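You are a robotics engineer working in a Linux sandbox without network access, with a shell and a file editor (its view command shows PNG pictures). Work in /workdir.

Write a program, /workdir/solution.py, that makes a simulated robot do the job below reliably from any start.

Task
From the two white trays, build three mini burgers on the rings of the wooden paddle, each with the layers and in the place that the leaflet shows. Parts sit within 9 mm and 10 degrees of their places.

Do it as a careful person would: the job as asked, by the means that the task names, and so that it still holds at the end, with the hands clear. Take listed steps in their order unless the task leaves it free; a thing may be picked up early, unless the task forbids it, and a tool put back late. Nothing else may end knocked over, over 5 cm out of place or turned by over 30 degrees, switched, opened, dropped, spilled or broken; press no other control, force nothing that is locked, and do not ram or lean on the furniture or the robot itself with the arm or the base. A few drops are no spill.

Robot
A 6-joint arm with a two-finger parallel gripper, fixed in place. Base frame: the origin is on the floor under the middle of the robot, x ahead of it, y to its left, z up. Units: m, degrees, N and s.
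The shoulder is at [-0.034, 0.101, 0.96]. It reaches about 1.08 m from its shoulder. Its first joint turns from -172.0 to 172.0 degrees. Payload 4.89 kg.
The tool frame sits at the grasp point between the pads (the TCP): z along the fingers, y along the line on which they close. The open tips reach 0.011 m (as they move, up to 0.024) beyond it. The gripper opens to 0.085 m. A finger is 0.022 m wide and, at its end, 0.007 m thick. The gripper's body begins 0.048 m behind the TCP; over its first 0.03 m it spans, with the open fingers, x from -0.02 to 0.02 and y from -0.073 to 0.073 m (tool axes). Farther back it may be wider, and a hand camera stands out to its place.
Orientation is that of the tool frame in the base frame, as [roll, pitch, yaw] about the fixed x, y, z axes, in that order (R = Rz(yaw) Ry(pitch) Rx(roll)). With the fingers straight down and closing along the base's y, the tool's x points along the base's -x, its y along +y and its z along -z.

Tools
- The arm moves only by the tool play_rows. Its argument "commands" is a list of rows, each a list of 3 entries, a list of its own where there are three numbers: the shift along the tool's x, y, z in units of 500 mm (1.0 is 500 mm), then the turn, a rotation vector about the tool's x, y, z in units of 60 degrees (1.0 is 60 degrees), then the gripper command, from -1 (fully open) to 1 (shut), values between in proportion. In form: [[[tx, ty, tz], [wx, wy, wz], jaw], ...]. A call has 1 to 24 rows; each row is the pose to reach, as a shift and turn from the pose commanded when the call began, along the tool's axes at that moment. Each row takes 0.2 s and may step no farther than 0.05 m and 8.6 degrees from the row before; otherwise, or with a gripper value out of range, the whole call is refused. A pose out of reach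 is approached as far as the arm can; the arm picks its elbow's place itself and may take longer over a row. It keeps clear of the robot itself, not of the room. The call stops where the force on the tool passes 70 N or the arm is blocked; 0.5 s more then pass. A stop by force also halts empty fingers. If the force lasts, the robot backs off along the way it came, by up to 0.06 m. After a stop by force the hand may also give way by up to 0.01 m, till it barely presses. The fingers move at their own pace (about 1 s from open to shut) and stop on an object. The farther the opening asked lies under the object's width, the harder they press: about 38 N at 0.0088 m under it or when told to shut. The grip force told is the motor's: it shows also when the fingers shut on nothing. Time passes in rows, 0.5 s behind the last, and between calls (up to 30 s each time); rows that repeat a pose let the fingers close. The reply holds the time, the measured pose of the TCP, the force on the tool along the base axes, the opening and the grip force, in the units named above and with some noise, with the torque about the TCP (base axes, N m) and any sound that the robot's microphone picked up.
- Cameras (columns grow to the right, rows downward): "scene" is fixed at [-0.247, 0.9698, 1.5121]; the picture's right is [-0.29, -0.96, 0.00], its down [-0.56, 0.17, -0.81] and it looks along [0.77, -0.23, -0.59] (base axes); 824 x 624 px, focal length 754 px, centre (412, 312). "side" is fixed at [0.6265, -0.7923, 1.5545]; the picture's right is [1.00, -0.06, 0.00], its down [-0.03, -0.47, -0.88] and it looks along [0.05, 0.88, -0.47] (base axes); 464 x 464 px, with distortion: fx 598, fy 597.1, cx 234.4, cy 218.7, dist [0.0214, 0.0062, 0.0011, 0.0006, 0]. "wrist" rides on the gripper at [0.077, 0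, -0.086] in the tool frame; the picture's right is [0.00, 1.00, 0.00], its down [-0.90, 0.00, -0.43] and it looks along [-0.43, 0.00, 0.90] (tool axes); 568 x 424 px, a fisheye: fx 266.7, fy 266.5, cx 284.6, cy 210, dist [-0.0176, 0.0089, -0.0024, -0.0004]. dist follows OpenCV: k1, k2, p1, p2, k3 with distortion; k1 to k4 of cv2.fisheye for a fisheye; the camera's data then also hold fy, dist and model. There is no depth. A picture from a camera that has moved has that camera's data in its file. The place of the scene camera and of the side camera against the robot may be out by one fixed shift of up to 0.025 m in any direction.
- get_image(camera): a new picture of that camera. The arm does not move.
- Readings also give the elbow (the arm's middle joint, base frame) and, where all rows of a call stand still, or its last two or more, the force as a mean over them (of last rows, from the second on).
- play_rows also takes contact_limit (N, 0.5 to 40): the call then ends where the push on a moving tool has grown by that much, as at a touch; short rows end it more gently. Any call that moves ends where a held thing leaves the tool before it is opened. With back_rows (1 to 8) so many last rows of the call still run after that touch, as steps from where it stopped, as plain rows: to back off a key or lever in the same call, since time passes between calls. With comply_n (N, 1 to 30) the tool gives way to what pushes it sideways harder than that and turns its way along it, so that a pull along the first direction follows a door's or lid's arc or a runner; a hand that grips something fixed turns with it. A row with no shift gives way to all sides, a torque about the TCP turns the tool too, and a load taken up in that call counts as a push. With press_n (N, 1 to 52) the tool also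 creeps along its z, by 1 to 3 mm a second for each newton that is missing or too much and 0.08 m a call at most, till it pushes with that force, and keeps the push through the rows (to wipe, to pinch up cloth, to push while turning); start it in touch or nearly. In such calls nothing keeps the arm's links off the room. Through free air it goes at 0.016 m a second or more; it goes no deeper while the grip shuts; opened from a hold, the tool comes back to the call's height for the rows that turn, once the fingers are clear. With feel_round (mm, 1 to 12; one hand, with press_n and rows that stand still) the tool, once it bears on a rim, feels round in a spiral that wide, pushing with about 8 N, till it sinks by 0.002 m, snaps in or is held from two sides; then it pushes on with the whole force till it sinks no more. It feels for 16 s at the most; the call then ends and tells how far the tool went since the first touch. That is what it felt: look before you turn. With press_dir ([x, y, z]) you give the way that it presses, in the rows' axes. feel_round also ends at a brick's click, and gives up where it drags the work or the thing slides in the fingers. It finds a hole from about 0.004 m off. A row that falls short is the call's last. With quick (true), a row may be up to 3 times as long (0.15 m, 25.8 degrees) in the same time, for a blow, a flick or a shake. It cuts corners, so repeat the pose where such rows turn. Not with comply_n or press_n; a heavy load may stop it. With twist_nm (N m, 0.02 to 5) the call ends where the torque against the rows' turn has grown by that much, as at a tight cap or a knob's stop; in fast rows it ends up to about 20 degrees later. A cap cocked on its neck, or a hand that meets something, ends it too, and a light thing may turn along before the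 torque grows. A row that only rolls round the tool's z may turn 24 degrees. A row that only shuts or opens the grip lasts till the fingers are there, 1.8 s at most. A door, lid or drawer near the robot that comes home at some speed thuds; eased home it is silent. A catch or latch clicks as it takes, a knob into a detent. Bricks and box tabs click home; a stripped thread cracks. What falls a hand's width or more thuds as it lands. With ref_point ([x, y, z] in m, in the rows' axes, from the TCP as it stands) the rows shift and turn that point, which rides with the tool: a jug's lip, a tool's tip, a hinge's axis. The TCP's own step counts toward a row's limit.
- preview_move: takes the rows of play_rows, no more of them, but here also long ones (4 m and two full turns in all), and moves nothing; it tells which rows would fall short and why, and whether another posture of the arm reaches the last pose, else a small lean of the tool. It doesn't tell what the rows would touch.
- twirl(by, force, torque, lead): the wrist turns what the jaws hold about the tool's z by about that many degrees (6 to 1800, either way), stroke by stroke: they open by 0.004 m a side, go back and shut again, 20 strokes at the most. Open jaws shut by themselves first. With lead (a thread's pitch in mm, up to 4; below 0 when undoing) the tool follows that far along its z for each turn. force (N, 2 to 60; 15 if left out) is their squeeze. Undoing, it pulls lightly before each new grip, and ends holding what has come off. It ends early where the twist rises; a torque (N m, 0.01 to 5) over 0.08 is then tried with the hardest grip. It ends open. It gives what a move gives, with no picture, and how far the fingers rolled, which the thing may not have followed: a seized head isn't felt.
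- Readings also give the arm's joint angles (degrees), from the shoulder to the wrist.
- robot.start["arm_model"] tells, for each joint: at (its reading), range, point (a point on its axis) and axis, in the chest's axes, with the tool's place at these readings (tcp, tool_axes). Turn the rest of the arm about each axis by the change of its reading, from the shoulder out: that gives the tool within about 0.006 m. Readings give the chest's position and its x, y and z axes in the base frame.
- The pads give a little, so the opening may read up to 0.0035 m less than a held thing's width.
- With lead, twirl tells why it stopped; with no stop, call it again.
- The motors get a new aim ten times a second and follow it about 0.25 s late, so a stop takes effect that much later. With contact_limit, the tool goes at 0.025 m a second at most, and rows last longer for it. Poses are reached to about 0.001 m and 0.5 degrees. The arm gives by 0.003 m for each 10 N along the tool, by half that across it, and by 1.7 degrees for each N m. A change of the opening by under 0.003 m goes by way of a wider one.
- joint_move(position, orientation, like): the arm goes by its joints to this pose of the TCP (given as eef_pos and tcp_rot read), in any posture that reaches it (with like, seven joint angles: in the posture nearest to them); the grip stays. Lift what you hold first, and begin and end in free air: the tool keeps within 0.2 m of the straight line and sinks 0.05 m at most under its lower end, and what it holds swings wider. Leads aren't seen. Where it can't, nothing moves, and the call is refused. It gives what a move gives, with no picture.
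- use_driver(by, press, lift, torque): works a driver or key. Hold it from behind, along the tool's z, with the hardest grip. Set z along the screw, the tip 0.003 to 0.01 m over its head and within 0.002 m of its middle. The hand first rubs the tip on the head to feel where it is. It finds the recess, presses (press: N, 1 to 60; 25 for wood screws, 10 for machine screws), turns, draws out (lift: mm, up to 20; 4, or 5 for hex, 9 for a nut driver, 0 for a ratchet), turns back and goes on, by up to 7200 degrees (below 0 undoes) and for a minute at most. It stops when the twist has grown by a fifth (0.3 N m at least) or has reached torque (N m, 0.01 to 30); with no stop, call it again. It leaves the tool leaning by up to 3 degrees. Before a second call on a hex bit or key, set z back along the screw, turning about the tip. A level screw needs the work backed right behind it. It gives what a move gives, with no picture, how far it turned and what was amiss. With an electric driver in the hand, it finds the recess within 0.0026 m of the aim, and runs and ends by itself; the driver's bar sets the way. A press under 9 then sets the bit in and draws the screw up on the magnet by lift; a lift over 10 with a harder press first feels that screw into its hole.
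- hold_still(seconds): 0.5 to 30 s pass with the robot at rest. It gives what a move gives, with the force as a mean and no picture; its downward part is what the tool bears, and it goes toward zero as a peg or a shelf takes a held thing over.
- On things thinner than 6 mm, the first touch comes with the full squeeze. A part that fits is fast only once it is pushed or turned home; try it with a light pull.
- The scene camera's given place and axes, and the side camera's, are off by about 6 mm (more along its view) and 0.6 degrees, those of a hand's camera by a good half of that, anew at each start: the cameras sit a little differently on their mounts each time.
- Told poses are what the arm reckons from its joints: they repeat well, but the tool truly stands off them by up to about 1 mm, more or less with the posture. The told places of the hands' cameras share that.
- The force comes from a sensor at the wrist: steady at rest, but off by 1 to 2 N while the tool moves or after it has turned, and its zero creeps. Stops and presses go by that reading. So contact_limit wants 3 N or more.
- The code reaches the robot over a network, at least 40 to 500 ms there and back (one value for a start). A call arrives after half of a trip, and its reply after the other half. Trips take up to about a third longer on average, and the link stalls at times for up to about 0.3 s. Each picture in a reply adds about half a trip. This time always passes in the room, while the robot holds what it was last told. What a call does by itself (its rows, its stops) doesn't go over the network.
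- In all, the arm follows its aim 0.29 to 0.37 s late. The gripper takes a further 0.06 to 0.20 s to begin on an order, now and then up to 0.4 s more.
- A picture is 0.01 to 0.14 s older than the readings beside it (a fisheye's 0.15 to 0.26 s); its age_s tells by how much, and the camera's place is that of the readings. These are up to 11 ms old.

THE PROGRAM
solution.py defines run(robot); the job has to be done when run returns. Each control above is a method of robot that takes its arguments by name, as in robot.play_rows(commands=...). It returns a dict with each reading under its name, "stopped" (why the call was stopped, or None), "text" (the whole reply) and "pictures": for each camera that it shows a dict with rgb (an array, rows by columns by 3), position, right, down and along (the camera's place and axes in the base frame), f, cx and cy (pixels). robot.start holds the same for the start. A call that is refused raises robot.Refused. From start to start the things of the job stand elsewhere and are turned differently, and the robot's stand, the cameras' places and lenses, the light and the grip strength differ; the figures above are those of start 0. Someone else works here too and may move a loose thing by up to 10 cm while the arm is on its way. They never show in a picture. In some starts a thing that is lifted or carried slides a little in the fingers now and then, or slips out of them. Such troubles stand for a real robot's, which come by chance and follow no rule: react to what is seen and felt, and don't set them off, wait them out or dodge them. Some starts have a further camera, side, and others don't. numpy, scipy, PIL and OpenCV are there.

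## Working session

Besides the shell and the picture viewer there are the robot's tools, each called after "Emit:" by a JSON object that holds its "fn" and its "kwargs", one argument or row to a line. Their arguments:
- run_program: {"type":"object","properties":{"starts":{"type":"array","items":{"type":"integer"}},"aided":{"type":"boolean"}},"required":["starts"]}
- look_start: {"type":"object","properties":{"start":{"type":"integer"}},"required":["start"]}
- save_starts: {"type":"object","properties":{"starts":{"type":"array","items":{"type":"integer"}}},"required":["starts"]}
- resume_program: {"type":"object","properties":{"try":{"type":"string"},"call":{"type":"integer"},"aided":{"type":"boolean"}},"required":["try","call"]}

Start 0 reads:
t: 0.0
eef_pos: [0.3801, 0.478, 1.135]
tcp_rot: [179.9, 0.1, -179.9]
contact_force: [0.0, 0.0, 0.0]
torque: [0.0, 0.0, 0.0]
finger_gap: 0.0851
gripper_force: 0.1
joint angles: [42.7, 9.0, 0.0, 81.4, 90.6, 90.0, 42.7]
elbow: [0.1041, 0.0503, 1.38]
chest position: [-0.0001, 0.0, 0.9601]
chest axes: [[1.0, 0.0, 0.0], [0.0, 1.0, 0.0], [0.0, 0.0, 1.0]]
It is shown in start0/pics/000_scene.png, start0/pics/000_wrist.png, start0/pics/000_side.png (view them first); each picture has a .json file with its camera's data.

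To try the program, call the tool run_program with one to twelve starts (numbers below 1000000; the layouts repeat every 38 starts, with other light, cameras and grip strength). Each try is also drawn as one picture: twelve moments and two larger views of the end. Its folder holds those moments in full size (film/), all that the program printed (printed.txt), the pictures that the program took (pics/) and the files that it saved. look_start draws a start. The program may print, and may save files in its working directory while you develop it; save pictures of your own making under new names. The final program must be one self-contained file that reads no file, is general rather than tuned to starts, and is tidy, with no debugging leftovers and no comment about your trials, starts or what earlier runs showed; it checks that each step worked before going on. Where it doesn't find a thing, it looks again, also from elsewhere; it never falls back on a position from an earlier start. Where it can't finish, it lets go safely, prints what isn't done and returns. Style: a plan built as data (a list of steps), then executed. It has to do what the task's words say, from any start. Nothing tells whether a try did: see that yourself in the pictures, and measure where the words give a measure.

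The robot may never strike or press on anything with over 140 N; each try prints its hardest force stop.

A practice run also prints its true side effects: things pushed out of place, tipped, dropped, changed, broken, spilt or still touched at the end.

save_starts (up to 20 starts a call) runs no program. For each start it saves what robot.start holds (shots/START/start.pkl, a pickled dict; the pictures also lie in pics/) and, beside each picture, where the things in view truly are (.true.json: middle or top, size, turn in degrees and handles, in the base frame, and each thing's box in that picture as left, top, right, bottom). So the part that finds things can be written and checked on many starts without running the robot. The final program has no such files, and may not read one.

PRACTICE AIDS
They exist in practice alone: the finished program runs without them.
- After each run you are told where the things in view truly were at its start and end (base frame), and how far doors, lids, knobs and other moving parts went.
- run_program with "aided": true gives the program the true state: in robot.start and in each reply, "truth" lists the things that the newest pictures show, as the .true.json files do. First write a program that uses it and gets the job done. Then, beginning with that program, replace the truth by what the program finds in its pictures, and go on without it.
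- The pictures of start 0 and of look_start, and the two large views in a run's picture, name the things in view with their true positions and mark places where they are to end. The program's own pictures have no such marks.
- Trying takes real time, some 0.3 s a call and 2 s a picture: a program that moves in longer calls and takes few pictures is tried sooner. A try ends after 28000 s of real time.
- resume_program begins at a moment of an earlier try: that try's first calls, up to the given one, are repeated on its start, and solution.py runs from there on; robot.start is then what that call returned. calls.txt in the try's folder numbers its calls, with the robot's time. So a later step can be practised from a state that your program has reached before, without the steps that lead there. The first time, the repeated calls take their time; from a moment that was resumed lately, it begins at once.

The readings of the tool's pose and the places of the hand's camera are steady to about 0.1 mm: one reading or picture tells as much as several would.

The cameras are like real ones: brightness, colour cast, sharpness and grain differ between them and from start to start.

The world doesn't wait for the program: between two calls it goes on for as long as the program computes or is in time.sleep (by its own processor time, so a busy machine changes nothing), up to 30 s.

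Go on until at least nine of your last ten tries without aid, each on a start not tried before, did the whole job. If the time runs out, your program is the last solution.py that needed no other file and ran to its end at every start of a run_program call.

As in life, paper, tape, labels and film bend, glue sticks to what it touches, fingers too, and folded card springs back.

```bash
cd /workdir; ls -laR . | head -50; cat start0/pics/*.json; nproc; free -g; python3 -c "import cv2, scipy, numpy; print(cv2.__version__, scipy.__version__, numpy.__version__)"; pip list 2>/dev/null
```

```text
.:
total 16
drwxr-xr-x  4 agent agent 4096 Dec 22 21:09 .
drwxr-xr-x 22 root  root  4096 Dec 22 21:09 ..
drwxr-xr-x  2 agent agent 4096 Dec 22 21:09 pics
drwxr-xr-x  3 agent agent 4096 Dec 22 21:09 start0

./pics:
total 8
drwxr-xr-x 2 agent agent 4096 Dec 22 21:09 .
drwxr-xr-x 4 agent agent 4096 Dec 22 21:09 ..

./start0:
total 12
drwxr-xr-x 3 agent agent 4096 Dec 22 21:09 .
drwxr-xr-x 4 agent agent 4096 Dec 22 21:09 ..
drwxr-xr-x 2 agent agent 4096 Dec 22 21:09 pics

./start0/pics:
total 1652
drwxr-xr-x 2 agent agent   4096 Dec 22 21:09 .
drwxr-xr-x 3 agent agent   4096 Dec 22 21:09 ..
-rw-r--r-- 1 agent agent    199 Jan  1  1970 000_scene.json
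-rw-r--r-- 1 agent agent 946145 Jan  1  1970 000_scene.png
-rw-r--r-- 1 agent agent    275 Jan  1  1970 000_side.json
-rw-r--r-- 1 agent agent 346103 Jan  1  1970 000_side.png
-rw-r--r-- 1 agent agent    271 Jan  1  1970 000_wrist.json
-rw-r--r-- 1 agent agent 376774 Jan  1  1970 000_wrist.png
{"position": [-0.247, 0.9698, 1.5121], "right": [-0.2875, -0.9578, 0.0], "down": [-0.5645, 0.1695, -0.8078], "along": [0.7737, -0.2323, -0.5894], "f": 754.4, "cx": 412.0, "cy": 312.0, "age_s": 0.081}{"position": [0.6265, -0.7923, 1.5545], "right": [0.9982, -0.0592, 0.0], "down": [-0.0277, -0.4662, -0.8842], "along": [0.0524, 0.8827, -0.467], "f": 598.0, "cx": 234.4, "cy": 218.7, "fy": 597.1, "dist": [0.0214, 0.0062, 0.0011, 0.0006, 0], "model": "radial", "age_s": 0.066}{"position": [0.302, 0.477, 1.2207], "right": [-0.0019, 1.0, 0.0021], "down": [0.9023, 0.0009, 0.4311], "along": [0.4311, 0.0027, -0.9023], "f": 266.7, "cx": 284.6, "cy": 210.0, "fy": 266.5, "dist": [-0.0176, 0.0089, -0.0024, -0.0004], "model": "fisheye", "age_s": 0.249}2
               total        used        free      shared  buff/cache   available
Mem:               3           0           3           0           0           3
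Swap:              0           0           0
4.12.0 1.16.1 2.3.5
```

View /workdir/start0/pics/000_scene.png

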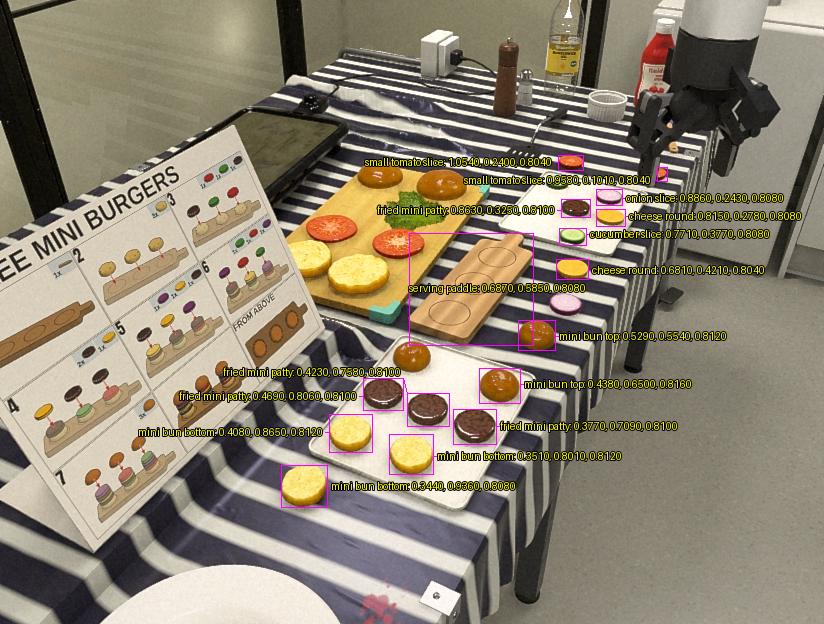

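View /workdir/start0/pics/000_wrist.png

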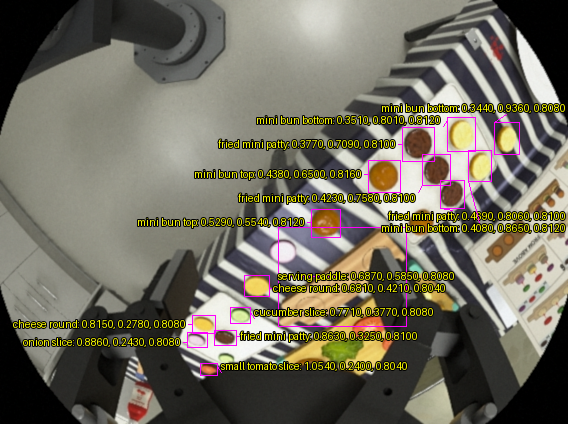

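View /workdir/start0/pics/000_side.png

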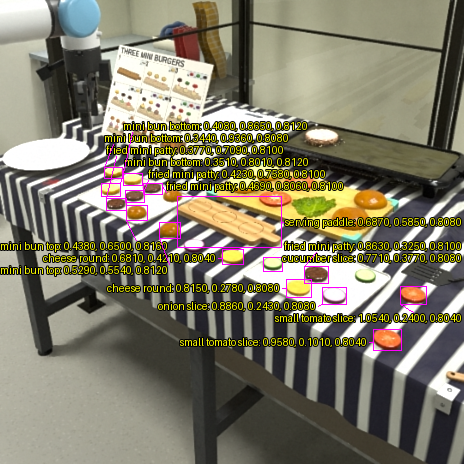

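Emit:
{"fn": "save_starts", "kwargs": {
  "starts": [0,1,2,3,4,5,6,7,8,9,10,11,12,13,14,15,16,17,18,19]
}}

```text
shots/0: start.pkl, pics/000_scene.true.json, pics/000_wrist.true.json, pics/000_side.true.json
shots/1: start.pkl, pics/000_scene.true.json, pics/000_wrist.true.json, pics/000_side.true.json
shots/2: start.pkl, pics/000_scene.true.json, pics/000_wrist.true.json, pics/000_side.true.json
shots/3: start.pkl, pics/000_scene.true.json, pics/000_wrist.true.json, pics/000_side.true.json
shots/4: start.pkl, pics/000_scene.true.json, pics/000_wrist.true.json, pics/000_side.true.json
shots/5: start.pkl, pics/000_scene.true.json, pics/000_wrist.true.json, pics/000_side.true.json
shots/6: start.pkl, pics/000_scene.true.json, pics/000_wrist.true.json, pics/000_side.true.json
shots/7: start.pkl, pics/000_scene.true.json, pics/000_wrist.true.json, pics/000_side.true.json
shots/8: start.pkl, pics/000_scene.true.json, pics/000_wrist.true.json, pics/000_side.true.json
shots/9: start.pkl, pics/000_scene.true.json, pics/000_wrist.true.json, pics/000_side.true.json
shots/10: start.pkl, pics/000_scene.true.json, pics/000_wrist.true.json, pics/000_side.true.json
shots/11: start.pkl, pics/000_scene.true.json, pics/000_wrist.true.json, pics/000_side.true.json
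shots/12: start.pkl, pics/000_scene.true.json, pics/000_wrist.true.json, pics/000_side.true.json
shots/13: start.pkl, pics/000_scene.true.json, pics/000_wrist.true.json, pics/000_side.true.json
shots/14: start.pkl, pics/000_scene.true.json, pics/000_wrist.true.json, pics/000_side.true.json
shots/15: start.pkl, pics/000_scene.true.json, pics/000_wrist.true.json, pics/000_side.true.json
shots/16: start.pkl, pics/000_scene.true.json, pics/000_wrist.true.json, pics/000_side.true.json
shots/17: start.pkl, pics/000_scene.true.json, pics/000_wrist.true.json, pics/000_side.true.json
shots/18: start.pkl, pics/000_scene.true.json, pics/000_wrist.true.json, pics/000_side.true.json
shots/19: start.pkl, pics/000_scene.true.json, pics/000_wrist.true.json, pics/000_side.true.json
```

```bash
cd /workdir; ls -R shots | head -40; cat shots/0/pics/*scene*.true.json; ls pics | head
```

```text
shots:
0
1
10
11
12
13
14
15
16
17
18
19
2
3
4
5
6
7
8
9

shots/0:
pics
start.pkl

shots/0/pics:
000_scene.json
000_scene.png
000_scene.true.json
000_side.json
000_side.png
000_side.true.json
000_wrist.json
000_wrist.png
000_wrist.true.json

shots/1:
pics
start.pkl
{"time_s": 0.0, "things": [{"name": "serving paddle", "centre": [0.687, 0.585, 0.808], "size": [0.316, 0.1, 0.016], "yaw": -45.0, "tilt": 0, "foot_top_z": [0.8, 0.816], "box": [409, 233, 533, 345]}, {"name": "mini bun bottom", "centre": [0.351, 0.801, 0.812], "size": [0.054, 0.054, 0.016], "yaw": -126.0, "tilt": 0, "foot_top_z": [0.804, 0.82], "box": [389, 434, 433, 474]}, {"name": "fried mini patty", "centre": [0.377, 0.709, 0.81], "size": [0.054, 0.054, 0.012], "yaw": 3.0, "tilt": 0, "foot_top_z": [0.804, 0.816], "box": [453, 409, 496, 444]}, {"name": "cheese round", "centre": [0.815, 0.278, 0.808], "size": [0.052, 0.052, 0.008], "yaw":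 2.0, "tilt": 0, "foot_top_z": [0.804, 0.812], "box": [596, 209, 625, 226]}, {"name": "fried mini patty", "centre": [0.423, 0.758, 0.81], "size": [0.054, 0.054, 0.012], "yaw": 144.0, "tilt": 0, "foot_top_z": [0.804, 0.816], "box": [407, 393, 449, 426]}, {"name": "onion slice", "centre": [0.886, 0.243, 0.808], "size": [0.05, 0.05, 0.009], "yaw": -136.0, "tilt": 0, "foot_top_z": [0.804, 0.813], "box": [596, 189, 622, 205]}, {"name": "mini bun top", "centre": [0.438, 0.65, 0.816], "size": [0.054, 0.054, 0.025], "yaw": 50.0, "tilt": 0, "foot_top_z": [0.804, 0.829], "box": [479, 368, 520, 403]}, {"name": "mini bun bottom", "centre": [0.344, 0.936, 0.808], "size": [0.054, 0.054, 0.016], "yaw": 7.0, "tilt": 0, "foot_top_z": [0.8, 0.816], "box": [281, 465, 327, 507]}, {"name": "cucumber slice", "centre": [0.771, 0.377, 0.808], "size": [0.046, 0.046, 0.009], "yaw": 144.0, "tilt": 0, "foot_top_z": [0.804, 0.813], "box": [559, 228, 586, 245]}, {"name": "fried mini patty", "centre": [0.469, 0.806, 0.81], "size": [0.054, 0.054, 0.012], "yaw": -75.0, "tilt": 0, "foot_top_z": [0.804, 0.816], "box": [363, 378, 403, 410]}, {"name": "cheese round", "centre": [0.681, 0.421, 0.804], "size": [0.052, 0.052, 0.008], "yaw": 13.0, "tilt": 0, "foot_top_z": [0.8, 0.808], "box": [556, 259, 588, 279]}, {"name": "small tomato slice", "centre": [0.958, 0.101, 0.804], "size": [0.052, 0.052, 0.009], "yaw": -63.0, "tilt": 0, "foot_top_z": [0.8, 0.809], "box": [657, 167, 667, 181]}, {"name": "mini bun top", "centre": [0.529, 0.554, 0.812], "size": [0.054, 0.054, 0.025], "yaw": 110.0, "tilt": 0, "foot_top_z": [0.8, 0.825], "box": [518, 320, 555, 350]}, {"name": "mini bun bottom", "centre": [0.408, 0.865, 0.812], "size": [0.054, 0.054, 0.016], "yaw": -122.0, "tilt": 0, "foot_top_z": [0.804, 0.82], "box": [329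, 414, 372, 452]}, {"name": "small tomato slice", "centre": [1.054, 0.24, 0.804], "size": [0.052, 0.052, 0.009], "yaw": 169.0, "tilt": 0, "foot_top_z": [0.8, 0.809], "box": [558, 155, 583, 170]}, {"name": "fried mini patty", "centre": [0.863, 0.325, 0.81], "size": [0.054, 0.054, 0.012], "yaw": 143.0, "tilt": 0, "foot_top_z": [0.804, 0.816], "box": [561, 199, 590, 217]}]}
```

Emit:
{"fn": "save_starts", "kwargs": {
  "starts": [20,21,22,23,24,25,26,27,28,29,30,31,32,33,34,35,36,37,38,39]
}}

```text
shots/20: start.pkl, pics/000_scene.true.json, pics/000_wrist.true.json, pics/000_side.true.json
shots/21: start.pkl, pics/000_scene.true.json, pics/000_wrist.true.json, pics/000_side.true.json
shots/22: start.pkl, pics/000_scene.true.json, pics/000_wrist.true.json, pics/000_side.true.json
shots/23: start.pkl, pics/000_scene.true.json, pics/000_wrist.true.json, pics/000_side.true.json
shots/24: start.pkl, pics/000_scene.true.json, pics/000_wrist.true.json, pics/000_side.true.json
shots/25: start.pkl, pics/000_scene.true.json, pics/000_wrist.true.json, pics/000_side.true.json
shots/26: start.pkl, pics/000_scene.true.json, pics/000_wrist.true.json, pics/000_side.true.json
shots/27: start.pkl, pics/000_scene.true.json, pics/000_wrist.true.json, pics/000_side.true.json
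shots/28: start.pkl, pics/000_scene.true.json, pics/000_wrist.true.json, pics/000_side.true.json
shots/29: start.pkl, pics/000_scene.true.json, pics/000_wrist.true.json, pics/000_side.true.json
shots/30: start.pkl, pics/000_scene.true.json, pics/000_wrist.true.json, pics/000_side.true.json
shots/31: start.pkl, pics/000_scene.true.json, pics/000_wrist.true.json, pics/000_side.true.json
shots/32: start.pkl, pics/000_scene.true.json, pics/000_wrist.true.json, pics/000_side.true.json
shots/33: start.pkl, pics/000_scene.true.json, pics/000_wrist.true.json, pics/000_side.true.json
shots/34: start.pkl, pics/000_scene.true.json, pics/000_wrist.true.json, pics/000_side.true.json
shots/35: start.pkl, pics/000_scene.true.json, pics/000_wrist.true.json, pics/000_side.true.json
shots/36: start.pkl, pics/000_scene.true.json, pics/000_wrist.true.json, pics/000_side.true.json
shots/37: start.pkl, pics/000_scene.true.json, pics/000_wrist.true.json, pics/000_side.true.json
shots/38: start.pkl, pics/000_scene.true.json, pics/000_wrist.true.json, pics/000_side.true.json
shots/39: start.pkl, pics/000_scene.true.json, pics/000_wrist.true.json, pics/000_side.true.json
```

```bash
cd /workdir; python3 -c "
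import pickle
d=pickle.load(open('shots/0/start.pkl','rb'))
for k,v in d.items():
    if k=='pictures':
        for c,p in v.items(): print(c,{a:(b if a!='rgb' else b.shape) for a,b in p.items()})
    else: print(k,':',v)
"
```

```text
stopped : None
text : t: 0.0
eef_pos: [0.3801, 0.478, 1.135]
tcp_rot: [179.9, 0.1, -179.9]
contact_force: [0.0, 0.0, 0.0]
torque: [0.0, 0.0, 0.0]
finger_gap: 0.0851
gripper_force: 0.1
joint angles: [42.7, 9.0, 0.0, 81.4, 90.6, 90.0, 42.7]
elbow: [0.1041, 0.0503, 1.38]
chest position: [-0.0001, 0.0, 0.9601]
chest axes: [[1.0, 0.0, 0.0], [0.0, 1.0, 0.0], [0.0, 0.0, 1.0]]
t : 0.0
eef_pos : [0.3801, 0.478, 1.135]
tcp_rot : [179.9, 0.1, -179.9]
contact_force : [0.0, 0.0, 0.0]
torque : [0.0, 0.0, 0.0]
finger_gap : 0.0851
gripper_force : 0.1
joint angles : [42.7, 9.0, 0.0, 81.4, 90.6, 90.0, 42.7]
elbow : [0.1041, 0.0503, 1.38]
chest position : [-0.0001, 0.0, 0.9601]
chest axes : [[1.0, 0.0, 0.0], [0.0, 1.0, 0.0], [0.0, 0.0, 1.0]]
scene {'position': array([-0.247 ,  0.9698,  1.5121]), 'right': array([-0.2875, -0.9578,  0.    ]), 'down': array([-0.5645,  0.1695, -0.8078]), 'along': array([ 0.7737, -0.2323, -0.5894]), 'f': 754.4, 'cx': 412.0, 'cy': 312.0, 'age_s': 0.081, 'rgb': (624, 824, 3)}
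wrist {'position': array([0.302 , 0.477 , 1.2207]), 'right': array([-0.0019,  1.    ,  0.0021]), 'down': array([9.023e-01, 9.000e-04, 4.311e-01]), 'along': array([ 0.4311,  0.0027, -0.9023]), 'f': 266.7, 'cx': 284.6, 'cy': 210.0, 'fy': 266.5, 'dist': array([-0.0176,  0.0089, -0.0024, -0.0004]), 'model': 'fisheye', 'age_s': 0.249, 'rgb': (424, 568, 3)}
side {'position': array([ 0.6265, -0.7923,  1.5545]), 'right': array([ 0.9982, -0.0592,  0.    ]), 'down': array([-0.0277, -0.4662, -0.8842]), 'along': array([ 0.0524,  0.8827, -0.467 ]), 'f': 598.0, 'cx': 234.4, 'cy': 218.7, 'fy': 597.1, 'dist': array([0.0214, 0.0062, 0.0011, 0.0006, 0.    ]), 'model': 'radial', 'age_s': 0.066, 'rgb': (464, 464, 3)}
arm_model : {'at': [42.73, 9.04, 0.0, 81.4, 90.6, 90.02, 42.65], 'range': [[-170.0, 170.0], [-95.0, 112.0], [0.0, 0.0], [2.0, 164.0], [-66.0, 273.0], [-170.0, 170.0], [-175.0, 175.0]], 'point': [[0.06, 0.0, 0.0], [-0.0336, 0.1014, 0.0], [-0.0336, 0.1014, 0.0], [0.1043, 0.0505, 0.4197], [0.3923, 0.3165, 0.4167], [0.3061, 0.4097, 0.4167], [0.3798, 0.4778, 0.317]], 'axis': [[0.0, 0.0, 1.0], [-0.6785, 0.7346, 0.0], [0.0, 0.0, 0.0], [-0.6785, 0.7346, 0.0], [0.6785, -0.7346, 0.0], [-0.7346, -0.6785, -0.0028], [0.0023, 0.0016, -1.0]], 'slides': [False, False, False, False, False, False, False], 'tcp': [0.3801, 0.478, 0.1749], 'tool_axes': [[-1.0, -0.0013, -0.0023], [-0.0013, 1.0, 0.0016], [0.0023, 0.0016, -1.0]]}
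```

View /workdir/shots/0/pics/000_scene.png

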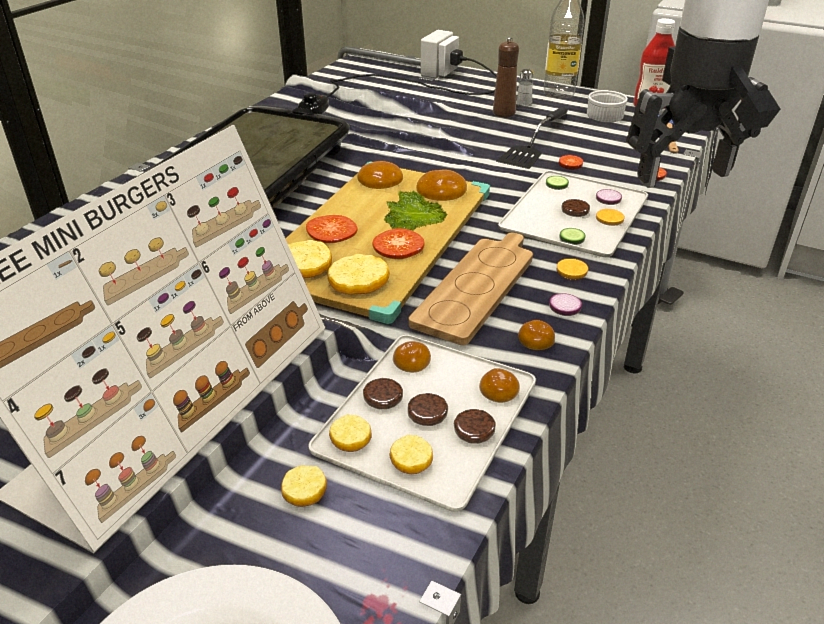

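View /workdir/shots/1/pics/000_scene.png

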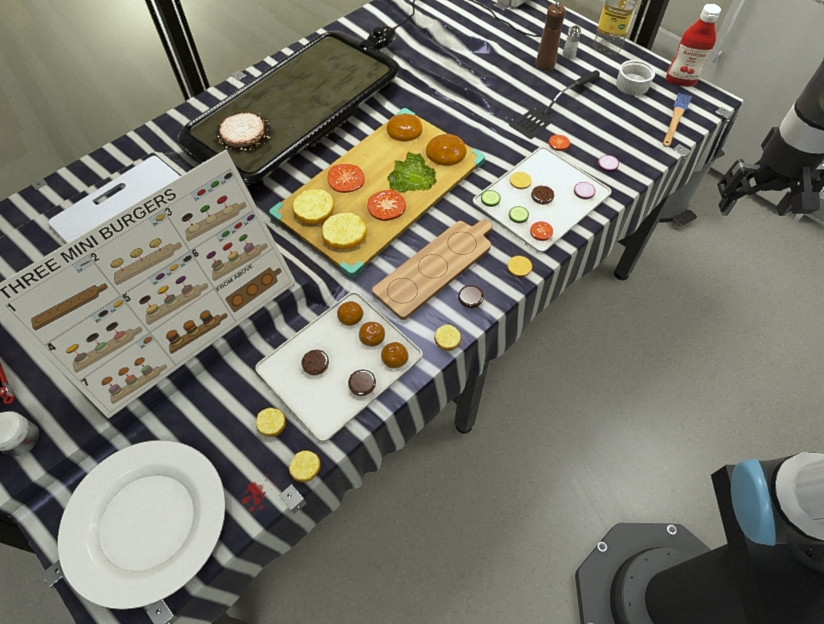

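```bash
cd /workdir; mkdir -p tmp; cat > tmp/mont.py <<'E'
import cv2,numpy as np,sys
def mont(ims,cols,size=None):
    if size: ims=[cv2.resize(i,size,interpolation=cv2.INTER_AREA) for i in ims]
    while len(ims)%cols: ims.append(np.zeros_like(ims[0]))
    return np.vstack([np.hstack(ims[i:i+cols]) for i in range(0,len(ims),cols)])
if __name__=='__main__':
    for k in range(0,40,12):
        ims=[]
        for s in range(k+2,min(k+14,40)):
            im=cv2.imread(f'shots/{s}/pics/000_scene.png'); cv2.putText(im,str(s),(10,40),0,1.4,(0,255,255),3); ims.append(im)
        cv2.imwrite(f'tmp/m{k}.jpg',mont(ims,4,(494,374)))
E
python3 tmp/mont.py; python3 - <<'E'
import pickle,json,glob,numpy as np
for s in range(40):
    d=pickle.load(open(f'shots/{s}/start.pkl','rb'))
    th={}
    for f in glob.glob(f'shots/{s}/pics/*.true.json'):
        for t in json.load(open(f))['things']: th[(t['name'],tuple(t['centre']))]=t
    pad=[t for t in th.values() if 'paddle' in t['name']]
    p=d['pictures']['scene']
    print(s,len(th),d['eef_pos'],d['tcp_rot'],d['chest position'][2],pad and (pad[0]['centre'],pad[0]['yaw'],pad[0]['size']),p['position'],p['f'],p['rgb'].shape,p.get('model'),list(d['pictures']))
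print(set(k[0] for k in th))
E
```

```text
0 16 [0.3801, 0.478, 1.135] [179.9, 0.1, -179.9] 0.9601 ([0.687, 0.585, 0.808], -45.0, [0.316, 0.1, 0.016]) [-0.247   0.9698  1.5121] 754.4 (624, 824, 3) None ['scene', 'wrist', 'side']
1 16 [0.4894, 0.138, 1.1108] [-180.0, 0.1, -180.0] 0.9601 ([0.594, 0.636, 0.808], -45.0, [0.316, 0.1, 0.016]) [-0.1651  0.6847  1.8487] 588.2 (624, 824, 3) None ['scene', 'wrist', 'side']
2 16 [0.4993, 0.3529, 1.1348] [-180.0, 0.0, 180.0] 0.9599 ([0.555, 0.531, 0.808], -47.0, [0.316, 0.1, 0.016]) [-0.1807  0.6975  1.8122] 702.4 (624, 824, 3) None ['scene', 'wrist', 'side']
3 16 [0.3131, 0.5582, 1.0552] [180.0, 0.0, -179.9] 0.96 ([0.523, 0.566, 0.808], -45.0, [0.316, 0.1, 0.016]) [ 0.6276 -0.2335  1.7163] 641.8 (624, 824, 3) None ['scene', 'wrist', 'side']
4 16 [0.4125, 0.3337, 1.1394] [-180.0, 0.0, 180.0] 0.9599 ([0.559, 0.601, 0.808], -45.0, [0.316, 0.1, 0.016]) [-0.4119  0.7579  2.0887] 853.0 (624, 824, 3) None ['scene', 'wrist', 'side']
5 16 [0.2834, 0.3878, 1.0815] [180.0, -0.1, 180.0] 0.9601 ([0.558, 0.536, 0.808], -37.0, [0.316, 0.1, 0.016]) [-0.1673  0.7174  1.8285] 750.2 (624, 824, 3) None ['scene', 'wrist', 'side']
6 16 [0.5692, 0.1101, 1.0429] [-179.9, 0.0, 180.0] 0.96 ([0.555, 0.528, 0.808], -44.0, [0.316, 0.1, 0.016]) [-0.5     0.7188  2.0033] 857.2 (624, 824, 3) None ['scene', 'wrist', 'side']
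7 16 [0.5309, 0.1804, 1.108] [180.0, 0.0, 180.0] 0.9601 ([0.559, 0.53, 0.808], -45.0, [0.316, 0.1, 0.016]) [-0.4577  0.9227  1.9746] 857.2 (624, 824, 3) None ['scene', 'wrist', 'side']
8 16 [0.5577, 0.0571, 1.0601] [-180.0, 0.0, -180.0] 0.9602 ([0.673, 0.572, 0.808], -44.0, [0.316, 0.1, 0.016]) [-0.5301  0.9707  1.8174] 857.2 (624, 824, 3) None ['scene', 'wrist', 'side']
9 16 [0.344, 0.3199, 1.0489] [179.9, 0.0, -179.9] 0.9601 ([0.64, 0.617, 0.808], -46.0, [0.316, 0.1, 0.016]) [-0.2532  0.8608  2.143 ] 857.2 (624, 824, 3) None ['scene', 'wrist', 'side']
10 16 [0.2564, 0.4327, 1.0678] [-180.0, 0.1, 180.0] 0.96 ([0.602, 0.575, 0.808], -40.0, [0.316, 0.1, 0.016]) [ 0.6433 -0.2124  1.7844] 611.2 (624, 824, 3) None ['scene', 'wrist', 'side']
11 16 [0.5689, 0.1583, 1.0646] [180.0, 0.1, -180.0] 0.9603 ([0.594, 0.566, 0.808], -45.0, [0.316, 0.1, 0.016]) [-0.2774  0.8852  1.5999] 700.5 (624, 824, 3) None ['scene', 'wrist', 'side']
12 16 [0.5814, 0.204, 1.0517] [-180.0, 0.0, 179.9] 0.96 ([0.594, 0.495, 0.808], -45.0, [0.316, 0.1, 0.016]) [-0.7427  0.5294  1.6891] 857.2 (624, 824, 3) None ['scene', 'wrist', 'side']
13 16 [0.3201, 0.3059, 1.0797] [-180.0, 0.0, 180.0] 0.9601 ([0.594, 0.566, 0.808], -45.0, [0.316, 0.1, 0.016]) [-0.2952  0.6768  1.692 ] 707.2 (624, 824, 3) None ['scene', 'wrist', 'side']
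14 16 [0.3899, 0.1963, 1.0421] [180.0, 0.0, -179.8] 0.96 ([0.57, 0.613, 0.808], -42.0, [0.316, 0.1, 0.016]) [-0.3696  0.6791  1.679 ] 640.0 (624, 824, 3) None ['scene', 'wrist', 'side']
15 16 [0.5227, 0.203, 1.0623] [180.0, 0.0, 180.0] 0.9601 ([0.635, 0.541, 0.808], -46.0, [0.316, 0.1, 0.016]) [-0.1953  0.7931  1.6939] 696.0 (624, 824, 3) None ['scene', 'wrist', 'side']
16 16 [0.3851, 0.3631, 1.1352] [180.0, 0.0, -180.0] 0.9599 ([0.523, 0.566, 0.808], -45.0, [0.316, 0.1, 0.016]) [-0.1758  0.8102  1.831 ] 737.4 (624, 824, 3) None ['scene', 'wrist', 'side']
17 16 [0.5502, 0.1059, 1.0391] [180.0, 0.0, -179.9] 0.9599 ([0.629, 0.601, 0.808], -45.0, [0.316, 0.1, 0.016]) [-0.1935  0.7571  1.7739] 623.8 (624, 824, 3) None ['scene', 'wrist', 'side']
18 16 [0.1448, 0.48, 1.0593] [180.0, 0.0, -180.0] 0.9599 ([0.638, 0.464, 0.808], -43.0, [0.316, 0.1, 0.016]) [-0.3759  0.887   1.9592] 857.2 (624, 824, 3) None ['scene', 'wrist', 'side']
19 16 [0.3498, 0.2734, 1.0905] [-179.9, -0.1, -180.0] 0.9601 ([0.523, 0.636, 0.808], -45.0, [0.316, 0.1, 0.016]) [-0.2016  0.9389  1.8028] 691.6 (624, 824, 3) None ['scene', 'wrist', 'side']
20 16 [0.3811, 0.2391, 1.1312] [179.9, 0.1, 179.8] 0.96 ([0.525, 0.501, 0.808], -48.0, [0.316, 0.1, 0.016]) [-0.3843  0.8098  1.5422] 713.4 (624, 824, 3) None ['scene', 'wrist', 'side']
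21 16 [0.549, 0.1163, 1.137] [-180.0, 0.1, -180.0] 0.96 ([0.605, 0.581, 0.808], -43.0, [0.316, 0.1, 0.016]) [-0.169   0.7308  1.8213] 613.5 (624, 824, 3) None ['scene', 'wrist', 'side']
22 16 [0.5054, 0.1534, 1.1349] [-180.0, -0.1, -180.0] 0.96 ([0.642, 0.474, 0.808], -47.0, [0.316, 0.1, 0.016]) [-0.1627  0.7524  1.7023] 715.9 (624, 824, 3) None ['scene', 'wrist', 'side']
23 16 [0.1731, 0.5554, 1.1424] [-179.9, 0.0, -180.0] 0.96 ([0.629, 0.46, 0.808], -45.0, [0.316, 0.1, 0.016]) [-0.3906  0.4075  1.5721] 682.5 (624, 824, 3) None ['scene', 'wrist', 'side']
24 16 [0.3707, 0.4437, 1.1144] [180.0, -0.1, 180.0] 0.9599 ([0.523, 0.566, 0.808], -45.0, [0.316, 0.1, 0.016]) [-0.3017  1.0328  1.5581] 722.6 (624, 824, 3) None ['scene', 'wrist', 'side']
25 16 [0.5443, 0.1322, 1.0578] [180.0, 0.0, -179.9] 0.96 ([0.488, 0.601, 0.808], -45.0, [0.316, 0.1, 0.016]) [-0.527   0.7184  1.5529] 595.8 (624, 824, 3) None ['scene', 'wrist', 'side']
26 16 [0.5582, 0.05, 1.0715] [-180.0, 0.0, -180.0] 0.9601 ([0.523, 0.566, 0.808], -45.0, [0.316, 0.1, 0.016]) [-0.4445  0.5768  1.5886] 581.4 (624, 824, 3) None ['scene', 'wrist', 'side']
27 16 [0.1023, 0.4203, 1.1145] [-180.0, 0.0, -180.0] 0.9602 ([0.556, 0.52, 0.808], -45.0, [0.316, 0.1, 0.016]) [-0.272   0.6891  1.7611] 754.3 (624, 824, 3) None ['scene', 'wrist', 'side']
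28 16 [0.4051, 0.479, 1.1064] [-180.0, 0.0, -179.9] 0.9599 ([0.575, 0.617, 0.808], -49.0, [0.316, 0.1, 0.016]) [-0.2552  1.0396  1.6073] 751.6 (624, 824, 3) None ['scene', 'wrist', 'side']
29 16 [0.4297, 0.36, 1.1483] [180.0, 0.0, 180.0] 0.96 ([0.617, 0.588, 0.808], -47.0, [0.316, 0.1, 0.016]) [-0.2915  0.7501  1.7017] 647.1 (624, 824, 3) None ['scene', 'wrist', 'side']
30 16 [0.4637, 0.3443, 1.1103] [-180.0, 0.0, -179.9] 0.9602 ([0.603, 0.579, 0.808], -46.0, [0.316, 0.1, 0.016]) [-0.4474  0.6626  1.5277] 617.1 (624, 824, 3) None ['scene', 'wrist', 'side']
31 16 [0.4525, 0.2881, 1.0564] [-179.9, 0.0, 179.9] 0.96 ([0.633, 0.606, 0.808], -45.0, [0.316, 0.1, 0.016]) [-0.1918  1.1475  1.4961] 731.8 (624, 824, 3) None ['scene', 'wrist', 'side']
32 16 [0.3695, 0.389, 1.0481] [180.0, 0.0, -179.9] 0.9601 ([0.631, 0.458, 0.808], -44.0, [0.316, 0.1, 0.016]) [0.0018 0.9566 1.7396] 636.2 (624, 824, 3) None ['scene', 'wrist', 'side']
33 16 [0.5126, 0.1193, 1.0571] [179.9, 0.1, 180.0] 0.96 ([0.629, 0.601, 0.808], -45.0, [0.316, 0.1, 0.016]) [-0.2027  0.9658  1.6769] 690.5 (624, 824, 3) None ['scene', 'wrist', 'side']
34 16 [0.5338, 0.2328, 1.1061] [-180.0, 0.0, 180.0] 0.9599 ([0.615, 0.509, 0.808], -42.0, [0.316, 0.1, 0.016]) [-0.0964  0.8492  1.7793] 773.2 (624, 824, 3) None ['scene', 'wrist', 'side']
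35 16 [0.5839, 0.0036, 1.1409] [-180.0, 0.0, 180.0] 0.9601 ([0.566, 0.464, 0.808], -48.0, [0.316, 0.1, 0.016]) [-0.4014  0.6177  2.101 ] 857.2 (624, 824, 3) None ['scene', 'wrist', 'side']
36 16 [0.2899, 0.5686, 1.0584] [180.0, 0.1, -179.9] 0.96 ([0.568, 0.54, 0.808], -44.0, [0.316, 0.1, 0.016]) [ 0.6557 -0.1826  1.7903] 537.3 (624, 824, 3) None ['scene', 'wrist', 'side']
37 16 [0.5153, 0.3539, 1.126] [179.9, 0.0, -179.9] 0.9602 ([0.639, 0.543, 0.808], -44.0, [0.316, 0.1, 0.016]) [-0.165   0.8664  1.6999] 679.5 (624, 824, 3) None ['scene', 'wrist', 'side']
38 16 [0.3769, 0.306, 1.085] [180.0, 0.0, 180.0] 0.96 ([0.687, 0.585, 0.808], -45.0, [0.316, 0.1, 0.016]) [-0.0636  0.6576  1.8537] 704.4 (624, 824, 3) None ['scene', 'wrist', 'side']
39 16 [0.4362, 0.1394, 1.145] [180.0, 0.0, 179.9] 0.96 ([0.594, 0.636, 0.808], -45.0, [0.316, 0.1, 0.016]) [-1.0947  0.8377  1.93  ] 857.2 (624, 824, 3) None ['scene', 'wrist', 'side']
{'onion slice', 'serving paddle', 'small tomato slice', 'mini bun top', 'mini bun bottom', 'cheese round', 'cucumber slice', 'fried mini patty'}
```

View /workdir/tmp/m0.jpg

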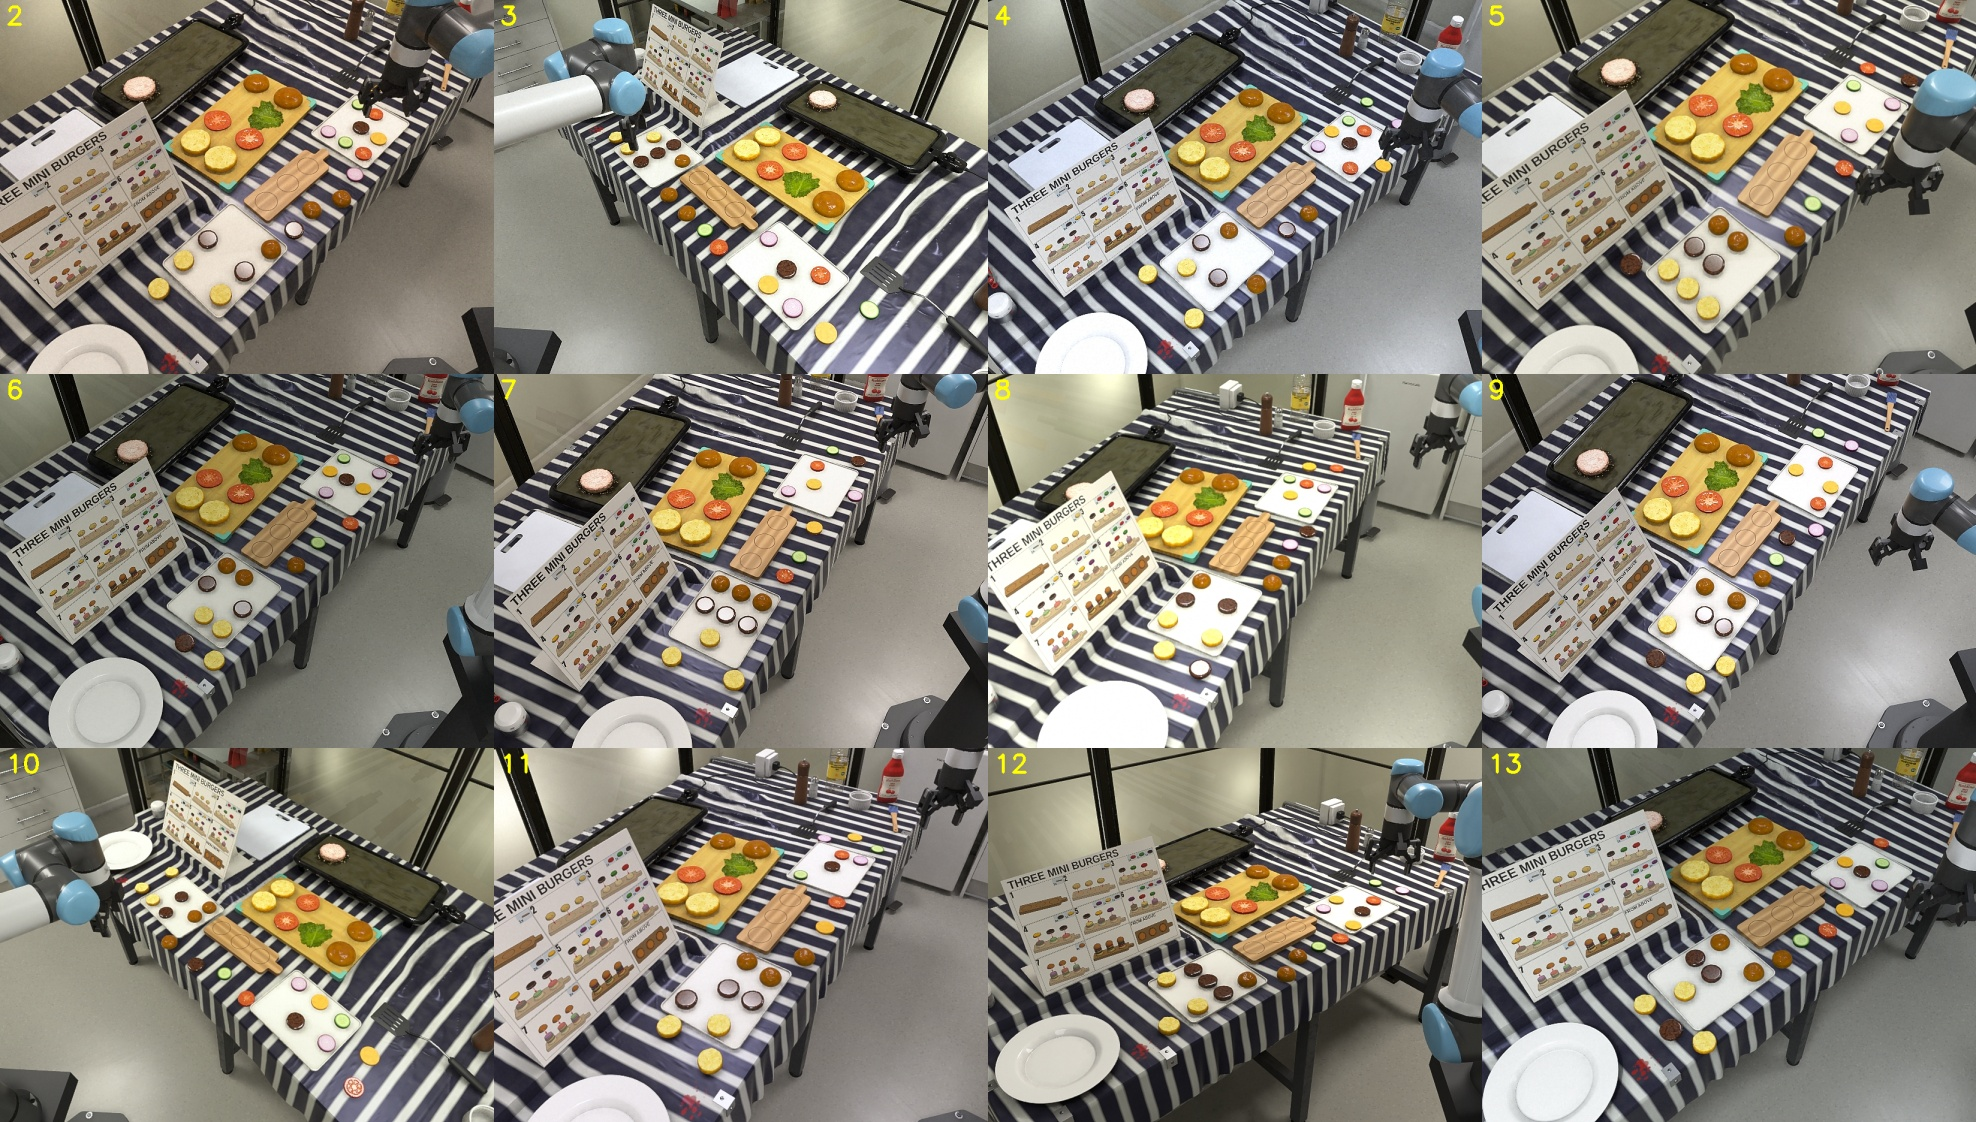

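```bash
cd /workdir; python3 - <<'E'
import cv2,numpy as np
im=cv2.imread('shots/0/pics/000_scene.png')
cv2.imwrite('tmp/a.png',cv2.resize(im[110:570,0:340],None,fx=3,fy=3,interpolation=cv2.INTER_CUBIC))
E
```

```text
(no output)
```

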